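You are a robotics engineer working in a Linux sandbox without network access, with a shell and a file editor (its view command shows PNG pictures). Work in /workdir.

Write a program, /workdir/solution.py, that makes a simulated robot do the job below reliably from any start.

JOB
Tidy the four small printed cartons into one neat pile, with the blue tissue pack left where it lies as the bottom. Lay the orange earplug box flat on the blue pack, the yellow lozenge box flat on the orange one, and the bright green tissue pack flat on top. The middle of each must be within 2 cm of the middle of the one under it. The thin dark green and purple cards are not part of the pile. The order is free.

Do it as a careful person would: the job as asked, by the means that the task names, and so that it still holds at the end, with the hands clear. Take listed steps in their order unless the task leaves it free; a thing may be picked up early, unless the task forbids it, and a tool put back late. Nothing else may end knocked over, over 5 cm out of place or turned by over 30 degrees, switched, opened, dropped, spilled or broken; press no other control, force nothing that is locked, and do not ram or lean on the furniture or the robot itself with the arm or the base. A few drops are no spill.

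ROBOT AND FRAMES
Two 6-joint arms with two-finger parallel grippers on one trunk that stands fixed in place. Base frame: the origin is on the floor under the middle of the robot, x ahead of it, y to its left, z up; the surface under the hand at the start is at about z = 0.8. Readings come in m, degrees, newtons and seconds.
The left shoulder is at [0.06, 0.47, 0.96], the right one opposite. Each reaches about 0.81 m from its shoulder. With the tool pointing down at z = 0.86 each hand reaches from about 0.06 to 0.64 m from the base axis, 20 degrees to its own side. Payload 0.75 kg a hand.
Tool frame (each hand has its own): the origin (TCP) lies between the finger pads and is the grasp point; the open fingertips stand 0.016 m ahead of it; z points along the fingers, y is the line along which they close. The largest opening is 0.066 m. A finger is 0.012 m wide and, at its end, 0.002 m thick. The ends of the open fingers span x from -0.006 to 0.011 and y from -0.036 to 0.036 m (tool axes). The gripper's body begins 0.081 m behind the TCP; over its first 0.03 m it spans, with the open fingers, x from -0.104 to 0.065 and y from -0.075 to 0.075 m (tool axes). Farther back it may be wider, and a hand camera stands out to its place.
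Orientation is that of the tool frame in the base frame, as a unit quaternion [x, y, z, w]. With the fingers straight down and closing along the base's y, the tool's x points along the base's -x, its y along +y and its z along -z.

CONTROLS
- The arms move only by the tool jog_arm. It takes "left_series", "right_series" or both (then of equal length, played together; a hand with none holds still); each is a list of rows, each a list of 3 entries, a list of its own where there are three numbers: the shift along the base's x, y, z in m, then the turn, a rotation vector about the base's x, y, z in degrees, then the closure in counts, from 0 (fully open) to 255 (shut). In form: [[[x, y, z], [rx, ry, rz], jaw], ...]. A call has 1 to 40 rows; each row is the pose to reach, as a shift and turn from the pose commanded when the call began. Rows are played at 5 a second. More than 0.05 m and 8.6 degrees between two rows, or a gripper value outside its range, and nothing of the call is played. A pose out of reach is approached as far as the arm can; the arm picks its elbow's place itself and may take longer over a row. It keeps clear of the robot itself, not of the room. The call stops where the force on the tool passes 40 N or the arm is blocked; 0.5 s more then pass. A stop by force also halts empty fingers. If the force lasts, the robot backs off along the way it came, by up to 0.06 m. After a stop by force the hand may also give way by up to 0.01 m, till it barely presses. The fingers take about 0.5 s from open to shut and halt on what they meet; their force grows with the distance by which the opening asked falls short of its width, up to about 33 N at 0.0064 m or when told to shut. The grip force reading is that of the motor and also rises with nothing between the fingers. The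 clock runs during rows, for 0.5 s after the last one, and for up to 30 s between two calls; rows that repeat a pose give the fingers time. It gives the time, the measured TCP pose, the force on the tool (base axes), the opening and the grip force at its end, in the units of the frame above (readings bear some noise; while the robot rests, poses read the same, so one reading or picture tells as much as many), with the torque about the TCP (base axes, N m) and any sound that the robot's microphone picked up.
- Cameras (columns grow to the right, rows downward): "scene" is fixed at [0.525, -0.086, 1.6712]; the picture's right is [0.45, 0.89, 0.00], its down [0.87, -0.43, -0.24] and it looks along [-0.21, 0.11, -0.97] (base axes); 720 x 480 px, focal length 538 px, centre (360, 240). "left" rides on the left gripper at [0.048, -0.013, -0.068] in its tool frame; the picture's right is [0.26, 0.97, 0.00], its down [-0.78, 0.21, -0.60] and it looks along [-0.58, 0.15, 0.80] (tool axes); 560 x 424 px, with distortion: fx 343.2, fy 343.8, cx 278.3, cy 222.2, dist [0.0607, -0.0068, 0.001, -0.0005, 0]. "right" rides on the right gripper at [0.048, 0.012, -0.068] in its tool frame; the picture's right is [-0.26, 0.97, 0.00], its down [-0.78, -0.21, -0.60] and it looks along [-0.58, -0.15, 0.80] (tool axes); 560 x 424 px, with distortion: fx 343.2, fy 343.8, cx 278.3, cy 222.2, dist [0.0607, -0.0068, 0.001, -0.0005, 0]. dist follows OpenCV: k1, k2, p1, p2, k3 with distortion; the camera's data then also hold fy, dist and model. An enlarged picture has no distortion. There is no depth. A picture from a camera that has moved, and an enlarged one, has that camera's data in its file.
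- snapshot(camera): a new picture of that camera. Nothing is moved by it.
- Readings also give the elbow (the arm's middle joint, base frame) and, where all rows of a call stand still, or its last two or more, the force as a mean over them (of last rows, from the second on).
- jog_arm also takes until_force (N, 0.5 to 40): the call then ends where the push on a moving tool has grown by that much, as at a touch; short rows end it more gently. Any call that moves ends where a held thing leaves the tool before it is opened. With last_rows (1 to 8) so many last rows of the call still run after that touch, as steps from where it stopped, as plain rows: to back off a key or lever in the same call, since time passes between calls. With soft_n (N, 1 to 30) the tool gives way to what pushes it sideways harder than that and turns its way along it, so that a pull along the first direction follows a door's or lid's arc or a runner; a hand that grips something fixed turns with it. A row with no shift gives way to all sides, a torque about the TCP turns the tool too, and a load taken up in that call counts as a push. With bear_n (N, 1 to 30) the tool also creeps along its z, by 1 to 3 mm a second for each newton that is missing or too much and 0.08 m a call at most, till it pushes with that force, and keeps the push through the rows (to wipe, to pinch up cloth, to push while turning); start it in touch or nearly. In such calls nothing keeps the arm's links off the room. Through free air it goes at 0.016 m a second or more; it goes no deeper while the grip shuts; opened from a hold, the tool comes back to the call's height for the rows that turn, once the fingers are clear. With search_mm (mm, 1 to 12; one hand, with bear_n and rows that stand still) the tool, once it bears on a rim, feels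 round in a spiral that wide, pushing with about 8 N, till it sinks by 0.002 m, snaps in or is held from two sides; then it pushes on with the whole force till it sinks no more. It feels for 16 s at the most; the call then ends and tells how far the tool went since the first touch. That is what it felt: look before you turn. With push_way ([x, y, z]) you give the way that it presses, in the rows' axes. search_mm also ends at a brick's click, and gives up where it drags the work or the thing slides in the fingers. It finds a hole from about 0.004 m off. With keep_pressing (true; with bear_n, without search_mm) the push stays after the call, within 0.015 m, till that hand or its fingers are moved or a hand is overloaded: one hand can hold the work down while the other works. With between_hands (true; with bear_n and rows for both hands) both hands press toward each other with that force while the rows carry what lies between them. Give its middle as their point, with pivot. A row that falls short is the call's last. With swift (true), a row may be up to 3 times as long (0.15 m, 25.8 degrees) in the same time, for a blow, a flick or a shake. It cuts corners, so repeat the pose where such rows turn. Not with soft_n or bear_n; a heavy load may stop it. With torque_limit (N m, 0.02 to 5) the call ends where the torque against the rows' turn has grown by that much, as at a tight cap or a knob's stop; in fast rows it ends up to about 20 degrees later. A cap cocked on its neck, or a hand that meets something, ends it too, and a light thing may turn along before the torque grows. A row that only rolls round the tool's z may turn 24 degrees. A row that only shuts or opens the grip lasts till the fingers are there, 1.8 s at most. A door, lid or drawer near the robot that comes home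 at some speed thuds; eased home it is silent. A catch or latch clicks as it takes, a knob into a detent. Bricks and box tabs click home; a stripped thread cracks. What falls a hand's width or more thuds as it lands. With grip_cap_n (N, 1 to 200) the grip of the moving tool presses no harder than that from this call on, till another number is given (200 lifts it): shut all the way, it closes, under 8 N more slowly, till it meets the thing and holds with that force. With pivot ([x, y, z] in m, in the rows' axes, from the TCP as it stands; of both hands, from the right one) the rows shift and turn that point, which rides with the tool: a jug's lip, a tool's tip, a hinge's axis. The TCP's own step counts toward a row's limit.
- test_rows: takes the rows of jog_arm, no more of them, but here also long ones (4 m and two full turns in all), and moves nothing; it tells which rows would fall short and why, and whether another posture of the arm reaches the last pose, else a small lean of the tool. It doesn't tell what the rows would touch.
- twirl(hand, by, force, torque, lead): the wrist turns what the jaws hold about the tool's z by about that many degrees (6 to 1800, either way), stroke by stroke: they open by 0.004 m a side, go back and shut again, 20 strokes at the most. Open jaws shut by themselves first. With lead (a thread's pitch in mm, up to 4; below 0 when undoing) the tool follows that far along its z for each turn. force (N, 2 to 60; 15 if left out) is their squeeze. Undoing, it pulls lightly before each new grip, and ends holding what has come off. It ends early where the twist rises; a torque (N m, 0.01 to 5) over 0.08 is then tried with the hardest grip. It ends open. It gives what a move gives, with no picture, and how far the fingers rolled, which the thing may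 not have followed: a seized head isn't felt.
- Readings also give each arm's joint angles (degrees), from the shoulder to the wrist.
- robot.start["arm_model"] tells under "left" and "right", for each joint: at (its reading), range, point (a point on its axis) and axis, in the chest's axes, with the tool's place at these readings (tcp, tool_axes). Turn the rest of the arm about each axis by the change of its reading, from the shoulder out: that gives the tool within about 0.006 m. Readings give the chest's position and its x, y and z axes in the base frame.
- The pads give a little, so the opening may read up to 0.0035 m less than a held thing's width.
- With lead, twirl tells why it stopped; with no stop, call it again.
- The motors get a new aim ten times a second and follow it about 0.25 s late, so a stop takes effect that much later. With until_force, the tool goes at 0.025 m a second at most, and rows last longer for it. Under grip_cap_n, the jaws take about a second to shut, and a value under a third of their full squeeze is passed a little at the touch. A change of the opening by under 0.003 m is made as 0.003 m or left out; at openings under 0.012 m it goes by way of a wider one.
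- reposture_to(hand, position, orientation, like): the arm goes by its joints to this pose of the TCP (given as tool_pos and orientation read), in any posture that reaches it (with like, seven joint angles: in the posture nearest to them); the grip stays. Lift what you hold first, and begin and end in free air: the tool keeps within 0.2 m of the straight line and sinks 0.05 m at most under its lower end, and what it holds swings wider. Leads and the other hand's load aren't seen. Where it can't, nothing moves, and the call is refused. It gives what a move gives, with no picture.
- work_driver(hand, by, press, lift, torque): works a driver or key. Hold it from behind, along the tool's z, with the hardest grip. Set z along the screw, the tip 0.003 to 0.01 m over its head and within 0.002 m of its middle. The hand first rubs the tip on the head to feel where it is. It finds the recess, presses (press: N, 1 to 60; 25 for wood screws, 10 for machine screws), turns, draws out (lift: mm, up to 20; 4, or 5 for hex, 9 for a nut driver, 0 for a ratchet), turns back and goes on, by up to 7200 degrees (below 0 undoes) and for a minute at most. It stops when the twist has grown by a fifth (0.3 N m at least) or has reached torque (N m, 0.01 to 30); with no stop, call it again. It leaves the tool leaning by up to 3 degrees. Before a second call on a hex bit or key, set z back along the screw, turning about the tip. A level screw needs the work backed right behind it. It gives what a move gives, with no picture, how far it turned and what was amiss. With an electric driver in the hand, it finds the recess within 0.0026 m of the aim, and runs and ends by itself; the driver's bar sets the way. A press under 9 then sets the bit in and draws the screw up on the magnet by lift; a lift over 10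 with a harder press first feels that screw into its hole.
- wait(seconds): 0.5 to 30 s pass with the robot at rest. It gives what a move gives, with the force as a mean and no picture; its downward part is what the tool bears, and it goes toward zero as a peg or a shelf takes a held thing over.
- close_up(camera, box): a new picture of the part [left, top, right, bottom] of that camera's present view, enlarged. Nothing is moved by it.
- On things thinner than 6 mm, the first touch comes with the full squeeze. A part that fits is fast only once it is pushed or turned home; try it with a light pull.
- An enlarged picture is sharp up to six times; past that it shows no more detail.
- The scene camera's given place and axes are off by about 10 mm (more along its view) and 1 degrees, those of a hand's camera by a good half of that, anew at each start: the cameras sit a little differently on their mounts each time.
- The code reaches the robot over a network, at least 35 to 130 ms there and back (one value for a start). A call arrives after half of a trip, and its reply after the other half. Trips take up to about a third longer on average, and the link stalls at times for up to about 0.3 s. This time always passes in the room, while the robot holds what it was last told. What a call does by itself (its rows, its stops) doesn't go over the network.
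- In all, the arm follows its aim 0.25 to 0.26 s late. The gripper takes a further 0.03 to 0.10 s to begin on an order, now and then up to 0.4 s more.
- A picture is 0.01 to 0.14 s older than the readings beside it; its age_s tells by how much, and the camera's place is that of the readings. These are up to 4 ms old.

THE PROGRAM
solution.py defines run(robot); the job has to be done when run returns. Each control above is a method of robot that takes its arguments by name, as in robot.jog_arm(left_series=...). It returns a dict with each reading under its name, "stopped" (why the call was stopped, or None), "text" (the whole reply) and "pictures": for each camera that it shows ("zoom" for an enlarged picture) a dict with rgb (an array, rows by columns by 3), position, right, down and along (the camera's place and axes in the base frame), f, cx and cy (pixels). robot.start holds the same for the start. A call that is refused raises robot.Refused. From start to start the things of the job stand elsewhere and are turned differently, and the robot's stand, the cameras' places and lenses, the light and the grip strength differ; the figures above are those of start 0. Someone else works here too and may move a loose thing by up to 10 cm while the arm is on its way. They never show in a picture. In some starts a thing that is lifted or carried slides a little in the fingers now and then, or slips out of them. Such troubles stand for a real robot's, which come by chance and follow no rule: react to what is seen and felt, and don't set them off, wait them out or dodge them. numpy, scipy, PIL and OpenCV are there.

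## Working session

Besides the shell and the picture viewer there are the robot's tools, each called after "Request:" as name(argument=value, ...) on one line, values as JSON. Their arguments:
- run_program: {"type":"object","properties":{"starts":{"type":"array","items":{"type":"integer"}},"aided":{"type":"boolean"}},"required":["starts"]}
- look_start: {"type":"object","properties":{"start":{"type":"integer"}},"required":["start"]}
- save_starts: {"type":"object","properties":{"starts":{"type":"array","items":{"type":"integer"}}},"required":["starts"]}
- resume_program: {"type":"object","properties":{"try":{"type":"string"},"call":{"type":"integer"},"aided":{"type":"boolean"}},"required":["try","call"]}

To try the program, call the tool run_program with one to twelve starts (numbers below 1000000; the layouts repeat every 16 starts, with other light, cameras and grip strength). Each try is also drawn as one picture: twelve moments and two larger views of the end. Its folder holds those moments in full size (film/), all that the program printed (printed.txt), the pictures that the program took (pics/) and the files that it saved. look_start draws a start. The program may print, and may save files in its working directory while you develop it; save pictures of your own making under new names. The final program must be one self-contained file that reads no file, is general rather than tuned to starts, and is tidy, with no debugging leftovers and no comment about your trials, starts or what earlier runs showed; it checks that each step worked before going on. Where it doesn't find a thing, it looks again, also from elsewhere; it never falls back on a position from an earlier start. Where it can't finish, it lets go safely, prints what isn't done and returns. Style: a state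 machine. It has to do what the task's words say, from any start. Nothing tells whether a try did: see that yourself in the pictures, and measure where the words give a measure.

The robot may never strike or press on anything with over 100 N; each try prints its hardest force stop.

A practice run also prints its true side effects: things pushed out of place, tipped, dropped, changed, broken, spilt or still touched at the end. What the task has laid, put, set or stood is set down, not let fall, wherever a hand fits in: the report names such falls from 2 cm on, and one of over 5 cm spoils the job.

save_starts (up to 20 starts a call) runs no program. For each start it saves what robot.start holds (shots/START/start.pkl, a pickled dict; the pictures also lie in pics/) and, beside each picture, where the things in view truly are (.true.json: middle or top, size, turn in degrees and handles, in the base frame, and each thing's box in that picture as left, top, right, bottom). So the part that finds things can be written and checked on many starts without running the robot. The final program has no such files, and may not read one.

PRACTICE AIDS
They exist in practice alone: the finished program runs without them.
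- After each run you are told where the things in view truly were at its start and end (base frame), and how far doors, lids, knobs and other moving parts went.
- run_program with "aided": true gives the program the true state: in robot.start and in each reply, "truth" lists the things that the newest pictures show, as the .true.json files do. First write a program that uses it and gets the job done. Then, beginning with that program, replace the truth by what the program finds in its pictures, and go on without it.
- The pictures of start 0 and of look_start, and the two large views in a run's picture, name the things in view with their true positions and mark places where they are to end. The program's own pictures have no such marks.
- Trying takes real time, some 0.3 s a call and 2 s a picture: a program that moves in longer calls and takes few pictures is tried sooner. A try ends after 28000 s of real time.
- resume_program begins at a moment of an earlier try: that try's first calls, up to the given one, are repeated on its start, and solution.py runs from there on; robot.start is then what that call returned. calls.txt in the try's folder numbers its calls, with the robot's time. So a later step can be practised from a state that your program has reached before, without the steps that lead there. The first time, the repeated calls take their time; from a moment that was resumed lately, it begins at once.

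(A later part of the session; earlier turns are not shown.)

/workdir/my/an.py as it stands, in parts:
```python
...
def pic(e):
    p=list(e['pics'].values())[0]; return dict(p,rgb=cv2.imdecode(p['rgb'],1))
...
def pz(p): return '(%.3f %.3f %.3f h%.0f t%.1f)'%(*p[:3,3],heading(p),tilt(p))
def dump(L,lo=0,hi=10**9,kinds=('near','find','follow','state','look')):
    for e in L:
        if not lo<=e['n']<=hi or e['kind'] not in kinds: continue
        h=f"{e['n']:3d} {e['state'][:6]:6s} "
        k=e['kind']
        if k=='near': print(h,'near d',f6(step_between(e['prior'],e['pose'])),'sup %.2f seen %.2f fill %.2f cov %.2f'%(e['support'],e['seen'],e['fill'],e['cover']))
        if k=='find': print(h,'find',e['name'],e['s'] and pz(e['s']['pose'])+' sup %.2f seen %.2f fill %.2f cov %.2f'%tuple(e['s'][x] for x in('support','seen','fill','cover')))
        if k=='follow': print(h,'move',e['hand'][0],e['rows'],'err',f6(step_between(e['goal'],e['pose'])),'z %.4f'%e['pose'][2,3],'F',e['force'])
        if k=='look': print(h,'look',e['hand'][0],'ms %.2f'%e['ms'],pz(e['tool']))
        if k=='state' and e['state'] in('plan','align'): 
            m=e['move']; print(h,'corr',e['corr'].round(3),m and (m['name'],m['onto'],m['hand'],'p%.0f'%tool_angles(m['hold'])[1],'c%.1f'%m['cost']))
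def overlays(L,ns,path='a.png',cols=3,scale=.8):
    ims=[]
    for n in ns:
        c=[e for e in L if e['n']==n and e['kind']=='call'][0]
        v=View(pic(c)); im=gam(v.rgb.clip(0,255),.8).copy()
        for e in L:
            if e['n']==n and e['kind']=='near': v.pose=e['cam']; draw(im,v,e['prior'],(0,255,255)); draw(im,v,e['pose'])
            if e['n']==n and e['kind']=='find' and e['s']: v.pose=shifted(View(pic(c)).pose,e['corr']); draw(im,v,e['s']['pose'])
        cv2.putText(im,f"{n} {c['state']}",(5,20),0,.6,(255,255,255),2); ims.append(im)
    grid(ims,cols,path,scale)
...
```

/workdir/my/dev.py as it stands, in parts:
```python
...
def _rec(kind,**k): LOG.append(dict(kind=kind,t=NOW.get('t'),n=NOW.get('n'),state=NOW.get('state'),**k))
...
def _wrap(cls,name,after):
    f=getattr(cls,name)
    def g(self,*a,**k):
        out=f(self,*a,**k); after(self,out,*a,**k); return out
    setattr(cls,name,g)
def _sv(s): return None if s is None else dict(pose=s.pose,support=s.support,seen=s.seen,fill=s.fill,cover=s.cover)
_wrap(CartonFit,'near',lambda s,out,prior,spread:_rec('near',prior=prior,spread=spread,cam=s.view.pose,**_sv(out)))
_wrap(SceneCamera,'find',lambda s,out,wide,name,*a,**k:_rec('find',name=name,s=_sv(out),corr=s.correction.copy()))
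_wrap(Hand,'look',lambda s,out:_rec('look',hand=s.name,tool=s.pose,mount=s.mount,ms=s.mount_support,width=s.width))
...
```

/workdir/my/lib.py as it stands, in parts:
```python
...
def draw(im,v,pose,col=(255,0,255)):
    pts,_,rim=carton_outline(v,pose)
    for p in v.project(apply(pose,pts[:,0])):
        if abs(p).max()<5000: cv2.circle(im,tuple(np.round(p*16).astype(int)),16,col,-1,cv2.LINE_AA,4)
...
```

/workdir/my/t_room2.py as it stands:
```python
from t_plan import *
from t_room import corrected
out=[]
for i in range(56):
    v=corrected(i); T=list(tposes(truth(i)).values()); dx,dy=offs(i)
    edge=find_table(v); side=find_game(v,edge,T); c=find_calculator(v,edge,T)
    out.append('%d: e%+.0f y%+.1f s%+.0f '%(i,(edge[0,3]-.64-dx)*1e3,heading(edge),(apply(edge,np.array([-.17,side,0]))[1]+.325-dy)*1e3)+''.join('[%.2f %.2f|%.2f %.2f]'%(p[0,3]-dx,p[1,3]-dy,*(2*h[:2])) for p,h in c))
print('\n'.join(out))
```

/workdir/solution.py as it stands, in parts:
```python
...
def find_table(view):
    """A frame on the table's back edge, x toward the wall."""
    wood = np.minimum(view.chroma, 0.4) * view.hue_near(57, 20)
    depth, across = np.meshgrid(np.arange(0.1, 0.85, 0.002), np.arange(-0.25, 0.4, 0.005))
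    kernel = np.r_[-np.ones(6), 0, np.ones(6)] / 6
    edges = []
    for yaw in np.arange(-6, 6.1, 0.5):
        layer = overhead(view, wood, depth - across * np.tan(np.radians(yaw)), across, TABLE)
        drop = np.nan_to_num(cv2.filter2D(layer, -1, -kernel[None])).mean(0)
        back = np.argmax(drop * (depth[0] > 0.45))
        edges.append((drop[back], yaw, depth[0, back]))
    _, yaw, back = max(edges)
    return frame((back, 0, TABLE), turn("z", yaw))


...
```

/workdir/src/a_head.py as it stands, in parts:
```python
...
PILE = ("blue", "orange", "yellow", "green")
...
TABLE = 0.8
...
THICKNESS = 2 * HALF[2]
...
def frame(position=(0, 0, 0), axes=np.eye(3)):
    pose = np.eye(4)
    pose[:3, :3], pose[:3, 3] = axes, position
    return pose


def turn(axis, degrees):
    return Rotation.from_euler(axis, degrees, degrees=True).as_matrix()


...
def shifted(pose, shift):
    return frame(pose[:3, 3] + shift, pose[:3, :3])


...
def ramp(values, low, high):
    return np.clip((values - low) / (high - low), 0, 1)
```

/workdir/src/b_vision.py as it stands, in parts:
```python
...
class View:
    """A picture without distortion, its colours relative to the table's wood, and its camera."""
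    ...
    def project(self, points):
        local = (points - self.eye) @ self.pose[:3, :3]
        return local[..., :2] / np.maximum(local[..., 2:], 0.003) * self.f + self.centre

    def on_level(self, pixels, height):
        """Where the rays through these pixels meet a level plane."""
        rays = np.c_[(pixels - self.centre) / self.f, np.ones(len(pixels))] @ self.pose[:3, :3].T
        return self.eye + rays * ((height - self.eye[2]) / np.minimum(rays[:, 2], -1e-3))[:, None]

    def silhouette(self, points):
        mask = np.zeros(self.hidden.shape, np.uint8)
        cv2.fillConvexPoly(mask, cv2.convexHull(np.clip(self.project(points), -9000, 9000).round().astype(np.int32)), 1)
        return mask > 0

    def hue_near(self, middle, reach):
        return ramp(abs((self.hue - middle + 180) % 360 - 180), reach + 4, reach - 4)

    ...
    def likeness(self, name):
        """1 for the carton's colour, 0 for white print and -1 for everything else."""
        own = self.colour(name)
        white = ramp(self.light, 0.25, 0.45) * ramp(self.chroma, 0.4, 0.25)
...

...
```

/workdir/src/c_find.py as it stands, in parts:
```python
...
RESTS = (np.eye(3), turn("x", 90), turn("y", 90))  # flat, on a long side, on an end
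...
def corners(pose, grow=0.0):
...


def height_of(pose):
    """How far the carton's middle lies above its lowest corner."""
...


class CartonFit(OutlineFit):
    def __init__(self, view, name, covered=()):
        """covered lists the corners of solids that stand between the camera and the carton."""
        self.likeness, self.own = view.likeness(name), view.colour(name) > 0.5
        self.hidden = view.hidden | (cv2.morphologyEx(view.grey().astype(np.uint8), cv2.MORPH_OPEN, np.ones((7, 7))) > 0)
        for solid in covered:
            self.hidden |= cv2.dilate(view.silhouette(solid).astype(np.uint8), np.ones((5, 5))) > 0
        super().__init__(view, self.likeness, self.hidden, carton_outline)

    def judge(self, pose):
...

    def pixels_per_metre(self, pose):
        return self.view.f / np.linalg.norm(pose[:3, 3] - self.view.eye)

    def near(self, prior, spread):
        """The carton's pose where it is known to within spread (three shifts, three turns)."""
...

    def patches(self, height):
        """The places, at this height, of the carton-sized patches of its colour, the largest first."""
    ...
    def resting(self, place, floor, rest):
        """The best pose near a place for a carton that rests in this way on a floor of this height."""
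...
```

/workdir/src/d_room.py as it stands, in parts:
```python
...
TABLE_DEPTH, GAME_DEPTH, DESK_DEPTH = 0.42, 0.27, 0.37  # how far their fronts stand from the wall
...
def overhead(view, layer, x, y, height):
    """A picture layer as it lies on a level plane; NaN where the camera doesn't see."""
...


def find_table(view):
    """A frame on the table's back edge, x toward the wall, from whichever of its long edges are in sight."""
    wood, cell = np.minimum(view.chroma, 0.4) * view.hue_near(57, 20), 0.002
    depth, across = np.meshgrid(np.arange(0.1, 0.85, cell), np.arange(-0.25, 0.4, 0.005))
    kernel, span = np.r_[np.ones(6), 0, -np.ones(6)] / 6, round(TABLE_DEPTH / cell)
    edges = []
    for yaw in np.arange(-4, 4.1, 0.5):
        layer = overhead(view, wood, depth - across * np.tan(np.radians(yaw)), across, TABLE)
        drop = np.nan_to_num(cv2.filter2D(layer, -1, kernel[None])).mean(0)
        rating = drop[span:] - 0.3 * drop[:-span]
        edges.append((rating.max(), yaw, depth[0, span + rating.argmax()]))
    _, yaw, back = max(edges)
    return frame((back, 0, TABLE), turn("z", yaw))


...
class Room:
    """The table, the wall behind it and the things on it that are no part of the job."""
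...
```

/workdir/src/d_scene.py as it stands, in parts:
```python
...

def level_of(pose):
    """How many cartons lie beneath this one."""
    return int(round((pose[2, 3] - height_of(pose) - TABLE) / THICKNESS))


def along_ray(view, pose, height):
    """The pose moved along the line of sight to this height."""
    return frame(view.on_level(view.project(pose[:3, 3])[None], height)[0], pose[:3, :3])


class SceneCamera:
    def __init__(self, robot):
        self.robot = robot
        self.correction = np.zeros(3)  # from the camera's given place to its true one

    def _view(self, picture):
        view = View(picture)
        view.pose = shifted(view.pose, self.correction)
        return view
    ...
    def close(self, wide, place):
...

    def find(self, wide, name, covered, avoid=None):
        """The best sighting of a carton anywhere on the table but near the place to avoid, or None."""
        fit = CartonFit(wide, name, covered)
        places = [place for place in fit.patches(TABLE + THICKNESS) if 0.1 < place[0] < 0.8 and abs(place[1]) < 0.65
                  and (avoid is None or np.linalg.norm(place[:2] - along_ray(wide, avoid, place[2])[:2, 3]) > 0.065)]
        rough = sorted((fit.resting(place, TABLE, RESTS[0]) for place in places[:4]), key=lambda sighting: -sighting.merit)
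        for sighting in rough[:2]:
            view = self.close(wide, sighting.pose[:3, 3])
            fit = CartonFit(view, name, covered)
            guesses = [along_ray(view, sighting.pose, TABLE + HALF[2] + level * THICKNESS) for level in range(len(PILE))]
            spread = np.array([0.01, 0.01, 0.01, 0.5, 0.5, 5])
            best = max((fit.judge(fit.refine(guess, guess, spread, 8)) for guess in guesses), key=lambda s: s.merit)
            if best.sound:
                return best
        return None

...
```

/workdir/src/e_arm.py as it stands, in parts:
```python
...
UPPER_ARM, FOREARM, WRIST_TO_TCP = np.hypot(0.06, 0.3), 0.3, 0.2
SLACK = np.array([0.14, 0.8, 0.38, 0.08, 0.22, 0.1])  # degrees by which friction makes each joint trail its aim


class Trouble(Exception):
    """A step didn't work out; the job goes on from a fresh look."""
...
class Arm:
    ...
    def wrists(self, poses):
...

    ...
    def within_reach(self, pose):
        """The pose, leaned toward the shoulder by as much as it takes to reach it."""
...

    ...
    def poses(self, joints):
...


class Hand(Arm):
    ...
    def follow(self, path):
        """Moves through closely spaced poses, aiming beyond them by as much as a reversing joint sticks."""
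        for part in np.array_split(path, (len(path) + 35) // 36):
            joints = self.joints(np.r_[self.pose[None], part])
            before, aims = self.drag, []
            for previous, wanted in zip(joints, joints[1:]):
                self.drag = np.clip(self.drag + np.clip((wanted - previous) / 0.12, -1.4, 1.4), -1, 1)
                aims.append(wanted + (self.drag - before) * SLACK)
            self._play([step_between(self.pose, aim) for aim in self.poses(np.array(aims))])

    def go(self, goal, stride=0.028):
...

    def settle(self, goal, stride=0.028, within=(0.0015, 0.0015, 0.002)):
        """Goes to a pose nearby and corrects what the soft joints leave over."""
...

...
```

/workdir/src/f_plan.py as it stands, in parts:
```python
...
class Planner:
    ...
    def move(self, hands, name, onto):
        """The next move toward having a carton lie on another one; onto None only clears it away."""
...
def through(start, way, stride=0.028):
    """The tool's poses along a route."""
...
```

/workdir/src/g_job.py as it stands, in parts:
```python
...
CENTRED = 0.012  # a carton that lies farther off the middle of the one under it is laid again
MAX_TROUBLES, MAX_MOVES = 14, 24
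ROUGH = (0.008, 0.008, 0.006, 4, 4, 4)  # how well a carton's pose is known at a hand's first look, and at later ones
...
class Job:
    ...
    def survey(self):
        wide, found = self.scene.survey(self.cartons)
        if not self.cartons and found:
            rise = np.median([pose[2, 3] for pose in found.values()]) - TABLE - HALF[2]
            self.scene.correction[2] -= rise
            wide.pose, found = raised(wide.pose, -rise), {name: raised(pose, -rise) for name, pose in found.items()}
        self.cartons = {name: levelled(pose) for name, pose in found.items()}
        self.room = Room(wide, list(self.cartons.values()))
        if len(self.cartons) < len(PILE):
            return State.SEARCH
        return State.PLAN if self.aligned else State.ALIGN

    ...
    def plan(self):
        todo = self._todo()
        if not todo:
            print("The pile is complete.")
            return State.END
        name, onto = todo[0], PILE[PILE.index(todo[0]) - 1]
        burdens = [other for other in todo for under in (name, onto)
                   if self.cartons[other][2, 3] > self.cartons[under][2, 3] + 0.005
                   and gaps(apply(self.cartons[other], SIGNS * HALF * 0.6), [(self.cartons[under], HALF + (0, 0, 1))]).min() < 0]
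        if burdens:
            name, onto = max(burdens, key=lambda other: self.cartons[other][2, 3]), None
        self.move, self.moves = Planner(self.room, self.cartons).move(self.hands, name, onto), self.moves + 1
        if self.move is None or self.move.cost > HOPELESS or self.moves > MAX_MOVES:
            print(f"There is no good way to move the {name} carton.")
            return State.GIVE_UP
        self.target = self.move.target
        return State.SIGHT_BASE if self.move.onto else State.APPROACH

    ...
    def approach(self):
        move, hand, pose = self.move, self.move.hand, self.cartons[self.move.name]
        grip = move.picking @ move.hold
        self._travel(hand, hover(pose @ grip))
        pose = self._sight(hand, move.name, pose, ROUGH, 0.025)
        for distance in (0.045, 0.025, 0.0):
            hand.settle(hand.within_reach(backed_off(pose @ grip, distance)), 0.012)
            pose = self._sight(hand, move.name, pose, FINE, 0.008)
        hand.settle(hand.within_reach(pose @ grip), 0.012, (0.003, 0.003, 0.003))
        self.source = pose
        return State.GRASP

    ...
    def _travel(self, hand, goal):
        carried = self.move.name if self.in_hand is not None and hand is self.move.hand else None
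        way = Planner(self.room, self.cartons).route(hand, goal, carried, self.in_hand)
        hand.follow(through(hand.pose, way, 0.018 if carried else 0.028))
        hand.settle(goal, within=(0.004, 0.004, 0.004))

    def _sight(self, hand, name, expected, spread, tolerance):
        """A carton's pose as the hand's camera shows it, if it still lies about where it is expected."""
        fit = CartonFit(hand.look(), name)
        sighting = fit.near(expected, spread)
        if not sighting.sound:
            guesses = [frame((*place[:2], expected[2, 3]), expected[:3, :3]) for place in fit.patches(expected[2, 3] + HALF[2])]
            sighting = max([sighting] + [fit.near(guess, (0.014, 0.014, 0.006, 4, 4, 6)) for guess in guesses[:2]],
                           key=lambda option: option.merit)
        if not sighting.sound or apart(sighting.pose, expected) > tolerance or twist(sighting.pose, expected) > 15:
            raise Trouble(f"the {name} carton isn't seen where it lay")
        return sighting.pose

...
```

View /workdir/my/a.png

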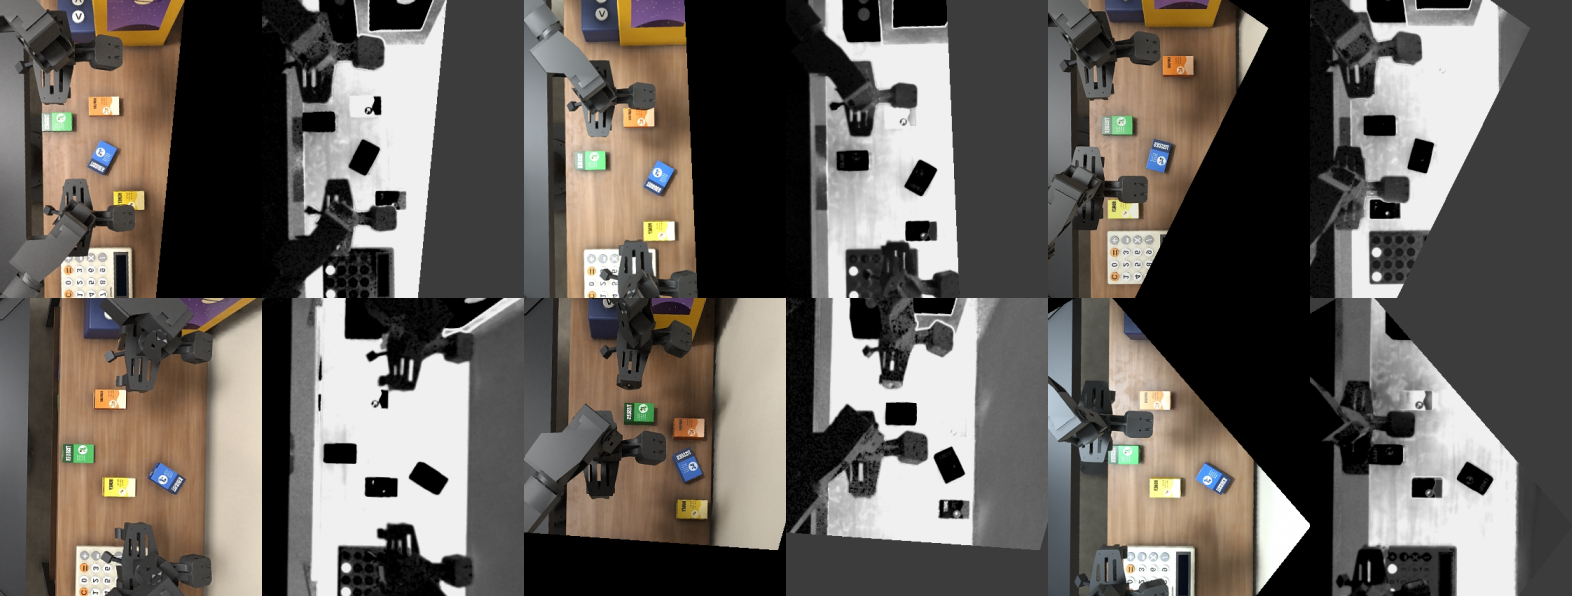

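```bash
cd /workdir; python - <<'E'
p='/workdir/src/d_room.py'; s=open(p).read()
a=s.index('    wood, cell = np.minimum'); b=s.index('    _, yaw, back = max(edges)')
s=s[:a]+'''    wood = np.minimum(view.chroma, 0.4) * view.hue_near(57, 20)
    cell, kernel = 0.002, np.r_[np.ones(6), 0, -np.ones(6)][None] / 6
    depth, across = np.meshgrid(np.arange(0.1, 0.85, cell), np.arange(-0.25, 0.4, 0.005))
    span, edges = round(TABLE_DEPTH / cell), []
    for yaw in np.arange(-4, 4.1, 0.5):
        x = depth - across * np.tan(np.radians(yaw))
        back, front = (np.nan_to_num(cv2.filter2D(overhead(view, layer, x, across, TABLE), -1, kernel)).mean(0)
                       for layer in (wood, wood * ramp(view.light, -1.0, -0.3)))
        rating = back[span:] - 0.3 * front[:-span]
        edges.append((rating.max(), yaw, depth[0, span + rating.argmax()]))
'''+s[b:]
open(p,'w').write(s)

p='/workdir/src/c_find.py'; s=open(p).read()
s=s.replace('''class CartonFit(''','''def level_of(pose):
    """How many cartons lie beneath this one."""
    return round((pose[2, 3] - height_of(pose) - TABLE) / THICKNESS)


def overlap(one, other):
    """Whether the ground plans of two cartons share more than a sliver."""
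    plans = [cv2.convexHull((corners(pose, -0.002)[:, :2] * 1000).astype(np.float32)) for pose in (one, other)]
    return cv2.intersectConvexConvex(*plans)[0] > 20


class CartonFit(''')
s=s.replace('''    def pixels_per_metre''','''    def agreement(self, pose):
        """How much of the outline shows the carton's colour, less what shows another; hidden parts count nothing."""
        inside = self.view.silhouette(corners(pose))
        return self.likeness[inside & ~self.hidden].sum() / max(inside.sum(), 1)

    def pixels_per_metre''')
open(p,'w').write(s)

p='/workdir/src/d_scene.py'; s=open(p).read()
a=s.index('def level_of'); b=s.index('def along_ray')
s=s[:a]+s[b:]
a=s.index('def along_ray'); b=s.index('class SceneCamera')
s=s[:a]+'''def on_level(view, pose, level):
    """The pose moved along the line of sight, to lie on so many other cartons."""
    height = TABLE + level * THICKNESS + height_of(pose)
    return frame(view.on_level(view.project(pose[:3, 3])[None], height)[0], pose[:3, :3])


def find_uncovered(view, name, level):
    """The pose of a carton that lies in plain view, taken to be on this level, or None."""
    fit, floor = CartonFit(view, name), TABLE + level * THICKNESS
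    places = [place for place in fit.patches(floor + THICKNESS) if 0.1 < place[0] < 0.8 and abs(place[1]) < 0.65]
    sightings = [fit.resting(place, floor, RESTS[0]) for place in places[:4]]
    sightings = [sighting for sighting in sightings if sighting.sound and sighting.fill > 0.12]
    return max(sightings, key=lambda sighting: sighting.merit).pose if sightings else None


'''+s[b:]
a=s.index('    def find(self')
s=s[:a]+'''    def _buried(self, wide, name, earlier, found):
        """The pose of a carton that others hide, or None if none of them can be lying on it."""
        old, level = earlier[name], level_of(earlier[name])
        above = {other: on_level(wide, pose, level + 1) if level_of(pose) <= level else pose for other, pose in found.items()}
        guesses = [old] if any(overlap(pose, old) for pose in above.values()) else []
        for other in found:
            if other in earlier and level_of(earlier[other]) == level + 1 and overlap(earlier[other], old):
                flip = turn("z", 180 * (found[other][:3, 0] @ earlier[other][:3, 0] < 0))
                guesses.append(above[other] @ frame(axes=flip) @ np.linalg.inv(earlier[other]) @ old)
        if not guesses:
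            return None
        covered = [corners(pose) for pose in above.values() if any(overlap(pose, guess) for guess in guesses)]
        fit = CartonFit(self.close(wide, guesses[0][:3, 3]), name, covered)
        best = max(guesses, key=lambda guess: fit.agreement(guess) + 0.08 * (guess is old))
        return best if fit.judge(best).cover > 0.75 else fit.near(best, (0.016, 0.016, 0.001, 0.1, 0.1, 15)).pose

    def survey(self, earlier):
        """A wide view and the poses of the cartons, given where they lay before."""
        wide = self.wide()
        levels = {name: level_of(earlier[name]) if name in earlier else 0 for name in PILE}
        found = {name: find_uncovered(wide, name, levels[name]) for name in PILE}
        found = {name: pose for name, pose in found.items() if pose is not None}
        for name in sorted(set(earlier) - set(found), key=levels.get, reverse=True):
            pose = self._buried(wide, name, earlier, found)
            if pose is not None:
                found = {name: pose, **found}
        cartons = {}
        for name, pose in found.items():
            options = [on_level(wide, pose, level) for level in (levels[name], *range(len(PILE)))]
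            cartons[name] = next((option for option in options if level_of(option) == max(
                (level_of(other) + 1 for other in cartons.values() if overlap(option, other)), default=0)), options[1])
        return wide, cartons
'''
open(p,'w').write(s)

p='/workdir/src/e_arm.py'; s=open(p).read()
s=s.replace('''SLACK = np.array([0.14, 0.8, 0.38, 0.08, 0.22, 0.1])  # degrees by which friction makes each joint trail its aim
''','''SLACK = np.array([0.15, 0.35, 0.5, 0.1, 0.28, 0.12])  # degrees by which friction makes each joint trail its aim
SLACK_PER_METRE = np.array([0, 1.6, 0, 0, 0, 0])  # and how that grows as the arm reaches out
''')
s=s.replace('''            before, aims = self.drag, []
''','''            slack = SLACK + SLACK_PER_METRE * np.linalg.norm((self.wrists(self.pose[None]) - self.shoulder)[0, :2])
            before, aims = self.drag, []
''').replace("aims.append(wanted + (self.drag - before) * SLACK)","aims.append(wanted + (self.drag - before) * slack)")
s=s.replace("self.poses(np.array(aims))])","self.poses(np.array(aims + aims[-1:]))])")
open(p,'w').write(s)

p='/workdir/src/g_job.py'; s=open(p).read()
a=s.index('        wide, found = self.scene.survey'); b=s.index('        self.room = Room(')
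s=s[:a]+'        wide, self.cartons = self.scene.survey(self.cartons)\n'+s[b:]
a=s.index('        burdens = ['); b=s.index('        if burdens:')
s=s[:a]+'''        burdens = [other for other in todo for under in (self.cartons[name], self.cartons[onto])
                   if level_of(self.cartons[other]) > level_of(under) and overlap(self.cartons[other], under)]
'''+s[b:]
s=s.replace('''        for distance in (0.045, 0.025, 0.0):''','''        for distance in (0.045, 0.025):''')
s=s.replace('''        hand.settle(hand.within_reach(pose @ grip), 0.012, (0.003, 0.003, 0.003))
''','''        goal = hand.within_reach(pose @ grip)
        hand.go(goal, 0.008)
        if (goal[:3, 3] - hand.pose[:3, 3]) @ goal[:3, 2] > 0.009:
            raise Trouble(f"the fingers don't get down beside the {move.name} carton")
        hand.settle(goal, 0.008, (0.0025, 0.0025, 0.002))
''')
s=s.replace('''        if not sighting.sound:
            raise Trouble(f"the {self.move.name} carton doesn't sit well in the hand")
        self.in_hand = sighting.pose''','''        if sighting.sound:
            self.in_hand = sighting.pose''')
s=s.replace('''        hand.follow(through(hand.pose, way, 0.018 if carried else 0.028))
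        hand.settle(goal, within=(0.004, 0.004, 0.004))''','''        path = through(hand.pose, way, 0.018 if carried else 0.028)
        if len(path) > 3:
            hand.follow(path[:-2])
        hand.follow(path[-2:] if len(path) > 3 else path)
        hand.settle(goal, within=(0.005, 0.005, 0.005))''')
s=s.replace("MAX_TROUBLES, MAX_MOVES = 14, 24","MAX_TROUBLES, MAX_MOVES = 4, 8")
open(p,'w').write(s)
p='/workdir/my/dev.py'; s=open(p).read()
s=s.replace("""_wrap(SceneCamera,'find',lambda s,out,wide,name,*a,**k:_rec('find',name=name,s=_sv(out),corr=s.correction.copy()))""","""_wrap(SceneCamera,'survey',lambda s,out,earlier:_rec('survey',cartons=dict(out[1]),earlier=dict(earlier),corr=s.correction.copy()))""")
open(p,'w').write(s)
p='/workdir/my/an.py'; s=open(p).read()
s=s.replace("kinds=('near','find','follow','state','look')","kinds=('near','survey','follow','state','look')")
a=s.index("        if k=='find'"); b=s.index("        if k=='follow'")
s=s[:a]+"        if k=='survey': print(h,' '.join(n[0]+pz(p) for n,p in e['cartons'].items()))\n"+s[b:]
a=s.index("            if e['n']==n and e['kind']=='find'"); b=s.index("        cv2.putText")
s=s[:a]+"""        if c['state']=='survey':
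            e=[e for e in L if e['n']>=n and e['kind']=='survey'][0]; v.pose=shifted(View(pic(c)).pose,e['corr'])
            for p in e['cartons'].values(): draw(im,v,p)
"""+s[b:]
open(p,'w').write(s)
E
my/build.sh dev; cd my; python t_room2.py | awk '{print $1,$2,$3,$4}' | paste - - - - - -
```

```text
1216 solution.py
0: e+0 y-1.5 s+2	1: e-2 y-0.5 s+2	2: e+0 y+0.5 s-3	3: e-4 y+0.0 s+1	4: e-2 y+0.5 s+7	5: e-2 y+0.0 s+0
6: e-2 y-1.0 s+6	7: e+4 y-1.5 s-1	8: e-2 y-0.5 s+5	9: e+2 y-0.5 s-5	10: e+2 y-0.5 s-6	11: e-2 y-0.5 s+1
12: e-2 y+0.5 s+3	13: e-4 y+0.0 s+3	14: e+2 y+0.5 s-5	15: e+0 y-0.5 s+9	16: e-2 y+0.5 s+6	17: e-4 y+1.0 s-34
18: e+0 y+0.5 s+2	19: e-2 y+0.0 s+11	20: e-6 y-1.0 s-2	21: e-2 y+0.5 s+17	22: e+0 y+0.0 s-1	23: e+2 y-1.0 s-1
24: e+6 y+0.0 s-4	25: e-4 y-1.0 s+4	26: e+0 y+1.0 s-2	27: e-2 y+0.5 s-1	28: e-2 y+1.0 s-28	29: e-4 y+0.5 s+2
30: e-4 y+0.5 s+6	31: e-2 y+0.0 s+6	32: e-2 y+0.5 s+6	33: e-2 y+0.0 s+8	34: e-2 y+0.0 s+5	35: e-2 y-0.5 s+2
36: e-2 y-0.5 s-4	37: e+4 y-0.5 s+1	38: e-4 y+1.0 s+2	39: e-2 y+0.5 s+6	40: e-2 y+0.5 s-3	41: e+0 y-1.0 s-3
42: e-2 y+0.0 s+20	43: e-6 y-0.5 s+6	44: e+0 y+0.0 s+10	45: e-2 y-0.5 s-2	46: e-8 y+1.5 s+8	47: e-6 y+0.5 s-2
48: e-4 y+1.0 s+5	49: e+0 y+0.5 s-21	50: e-4 y+0.0 s-1	51: e-2 y-0.5 s-4	52: e-2 y-0.5 s-0	53: e-4 y-0.5 s+3
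54: e-2 y+0.5 s+7	55: e-2 y+0.5 s-0				
```

Request:
run_program(starts=[6,0], aided=true)

```text
start 6: the program ran to its end; ended at 115 s after 65 calls; force stops 0; side effects: none; picture: runs/009_start6/film.png
truly, at the start (base frame, m): earplug box middle [0.398, -0.145, 0.812], turned 90.0 degrees; tissue pack middle [0.39, 0.0, 0.812], turned 29.0 degrees; lozenge box middle [0.464, 0.121, 0.812], turned 90.0 degrees; tissue pack middle [0.265, -0.103, 0.812], turned 90.0 degrees; calculator minus key middle [0.323, 0.279, 0.824], slid to -0.0 (shut 0.0, open 0.002); calculator times key middle [0.355, 0.279, 0.824], slid to -0.0 (shut 0.0, open 0.002); calculator plus key middle [0.291, 0.279, 0.824], slid to -0.0 (shut 0.0, open 0.002); calculator divide key middle [0.387, 0.279, 0.824], slid to -0.0 (shut 0.0, open 0.002); calculator three key middle [0.323, 0.313, 0.824], slid to -0.0 (shut 0.0, open 0.002); calculator six key middle [0.355, 0.313, 0.824], slid to -0.0 (shut 0.0, open 0.002); calculator equals key middle [0.291, 0.313, 0.824], slid to -0.0 (shut 0.0, open 0.002); calculator nine key middle [0.387, 0.313, 0.824], slid to -0.0 (shut 0.0, open 0.002); calculator middle [0.37, 0.33, 0.811], turned -90.0 degrees; calculator two key middle [0.323, 0.347, 0.824], slid to -0.0 (shut 0.0, open 0.002); calculator five key middle [0.355, 0.347, 0.824], slid to -0.0 (shut 0.0, open 0.002); calculator zero key middle [0.291, 0.347, 0.824], slid to -0.0 (shut 0.0, open 0.002)
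truly, at the end (base frame, m): earplug box middle [0.398, -0.145, 0.812], turned 90.0 degrees; tissue pack middle [0.39, 0.0, 0.812], turned 29.0 degrees; lozenge box middle [0.464, 0.121, 0.812], turned 90.0 degrees; tissue pack middle [0.265, -0.103, 0.812], turned 90.0 degrees; arcade game right button middle [0.335, -0.415, 0.882], slid to -0.0 (shut 0.0, open 0.003); calculator plus key middle [0.291, 0.279, 0.824], slid to -0.0 (shut 0.0, open 0.002); calculator equals key middle [0.291, 0.313, 0.824], slid to -0.0 (shut 0.0, open 0.002); calculator zero key middle [0.291, 0.347, 0.824], slid to -0.0 (shut 0.0, open 0.002); calculator clear key middle [0.291, 0.381, 0.824], slid to -0.0 (shut 0.0, open 0.002); arcade game middle [0.425, -0.47, 1.013], turned -90.0 degrees; calculator minus key middle [0.323, 0.279, 0.824], slid to -0.0 (shut 0.0, open 0.002); calculator three key middle [0.323, 0.313, 0.824], slid to -0.0 (shut 0.0, open 0.002); calculator two key middle [0.323, 0.347, 0.824], slid to -0.0 (shut 0.0, open 0.002); arcade game start button middle [0.335, -0.49, 0.882], slid to -0.0 (shut 0.0, open 0.003); calculator one key middle [0.323, 0.381, 0.824], slid to -0.0 (shut 0.0, open 0.002); calculator times key middle [0.355, 0.279, 0.824], slid to -0.0 (shut 0.0, open 0.002)
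truly, parts that move: calculator minus key slides from 0 (shut) to 2 (open) mm: -0 at the start, -0 to -0 on the way, -0 at the end; calculator times key slides from 0 (shut) to 2 (open) mm: -0 at the start, -0 to -0 on the way, -0 at the end; calculator plus key slides from 0 (shut) to 2 (open) mm: -0 at the start, -0 to -0 on the way, -0 at the end; calculator divide key slides from 0 (shut) to 2 (open) mm: -0 at the start, -0 to -0 on the way, -0 at the end; calculator three key slides from 0 (shut) to 2 (open) mm: -0 at the start, -0 to -0 on the way, -0 at the end; calculator six key slides from 0 (shut) to 2 (open) mm: -0 at the start, -0 to -0 on the way, -0 at the end; calculator equals key slides from 0 (shut) to 2 (open) mm: -0 at the start, -0 to -0 on the way, -0 at the end; calculator nine key slides from 0 (shut) to 2 (open) mm: -0 at the start, -0 to -0 on the way, -0 at the end
APPROACH: the orange carton isn't seen where it lay
APPROACH: the orange carton isn't seen where it lay
APPROACH: the orange carton isn't seen where it lay
APPROACH: the orange carton isn't seen where it lay
Not done: the orange carton isn't on the pile, the yellow carton isn't on the pile, the green carton isn't on the pile.

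start 0: the program ran to its end; ended at 207 s after 158 calls; force stops 0; side effects: none; picture: runs/009_start0/film.png
truly, at the start (base frame, m): earplug box middle [0.58, -0.063, 0.812], turned 90.0 degrees; tissue pack middle [0.47, 0.032, 0.812], turned -69.0 degrees; lozenge box middle [0.423, 0.115, 0.812], turned 90.0 degrees; tissue pack middle [0.393, -0.072, 0.812], turned 90.0 degrees; arcade game left button middle [0.385, -0.37, 0.882], slid to -0.0 (shut 0.0, open 0.003); arcade game right button middle [0.385, -0.415, 0.882], slid to -0.0 (shut 0.0, open 0.003); calculator plus key middle [0.341, 0.279, 0.824], slid to -0.0 (shut 0.0, open 0.002); calculator minus key middle [0.373, 0.279, 0.824], slid to -0.0 (shut 0.0, open 0.002); calculator times key middle [0.405, 0.279, 0.824], slid to -0.0 (shut 0.0, open 0.002); calculator divide key middle [0.437, 0.279, 0.824], slid to -0.0 (shut 0.0, open 0.002); calculator equals key middle [0.341, 0.313, 0.824], slid to -0.0 (shut 0.0, open 0.002); calculator three key middle [0.373, 0.313, 0.824], slid to -0.0 (shut 0.0, open 0.002); calculator six key middle [0.405, 0.313, 0.824], slid to -0.0 (shut 0.0, open 0.002); calculator nine key middle [0.437, 0.313, 0.824], slid to -0.0 (shut 0.0, open 0.002); calculator zero key middle [0.341, 0.347, 0.824], slid to -0.0 (shut 0.0, open 0.002); calculator two key middle [0.373, 0.347, 0.824], slid to -0.0 (shut 0.0, open 0.002)
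truly, at the end (base frame, m): earplug box middle [0.471, 0.032, 0.837], turned 111.0 degrees; tissue pack middle [0.472, 0.034, 0.812], turned -68.0 degrees; lozenge box middle [0.458, 0.026, 0.862], turned 111.0 degrees; tissue pack middle [0.393, -0.072, 0.812], turned 90.0 degrees; arcade game left button middle [0.385, -0.37, 0.882], slid to -0.0 (shut 0.0, open 0.003); calculator plus key middle [0.341, 0.279, 0.824], slid to -0.0 (shut 0.0, open 0.002); calculator minus key middle [0.373, 0.279, 0.824], slid to -0.0 (shut 0.0, open 0.002); arcade game right button middle [0.385, -0.415, 0.882], slid to -0.0 (shut 0.0, open 0.003); calculator equals key middle [0.341, 0.313, 0.824], slid to -0.0 (shut 0.0, open 0.002); calculator times key middle [0.405, 0.279, 0.824], slid to -0.0 (shut 0.0, open 0.002); calculator zero key middle [0.341, 0.347, 0.824], slid to -0.0 (shut 0.0, open 0.002); calculator divide key middle [0.437, 0.279, 0.824], slid to -0.0 (shut 0.0, open 0.002); calculator clear key middle [0.341, 0.381, 0.824], slid to -0.0 (shut 0.0, open 0.002); calculator three key middle [0.373, 0.313, 0.824], slid to -0.0 (shut 0.0, open 0.002); calculator six key middle [0.405, 0.313, 0.824], slid to -0.0 (shut 0.0, open 0.002); calculator two key middle [0.373, 0.347, 0.824], slid to -0.0 (shut 0.0, open 0.002)
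truly, parts that move: arcade game left button slides from 0 (shut) to 3 (open) mm: -0 at the start, -0 to -0 on the way, -0 at the end; arcade game right button slides from 0 (shut) to 3 (open) mm: -0 at the start, -0 to -0 on the way, -0 at the end; calculator plus key slides from 0 (shut) to 2 (open) mm: -0 at the start, -0 to -0 on the way, -0 at the end; calculator minus key slides from 0 (shut) to 2 (open) mm: -0 at the start, -0 to -0 on the way, -0 at the end; calculator times key slides from 0 (shut) to 2 (open) mm: -0 at the start, -0 to -0 on the way, -0 at the end; calculator divide key slides from 0 (shut) to 2 (open) mm: -0 at the start, -0 to -0 on the way, -0 at the end; calculator equals key slides from 0 (shut) to 2 (open) mm: -0 at the start, -0 to -0 on the way, -0 at the end; calculator three key slides from 0 (shut) to 2 (open) mm: -0 at the start, -0 to -0 on the way, -0 at the end
The orange carton lies on the blue one, 2 mm from its place.
The yellow carton lies on the orange one, 4 mm from its place.
APPROACH: the green carton isn't seen where it lay
APPROACH: the green carton isn't seen where it lay
APPROACH: the green carton isn't seen where it lay
APPROACH: the green carton isn't seen where it lay
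Not done: the green carton isn't on the pile.
```

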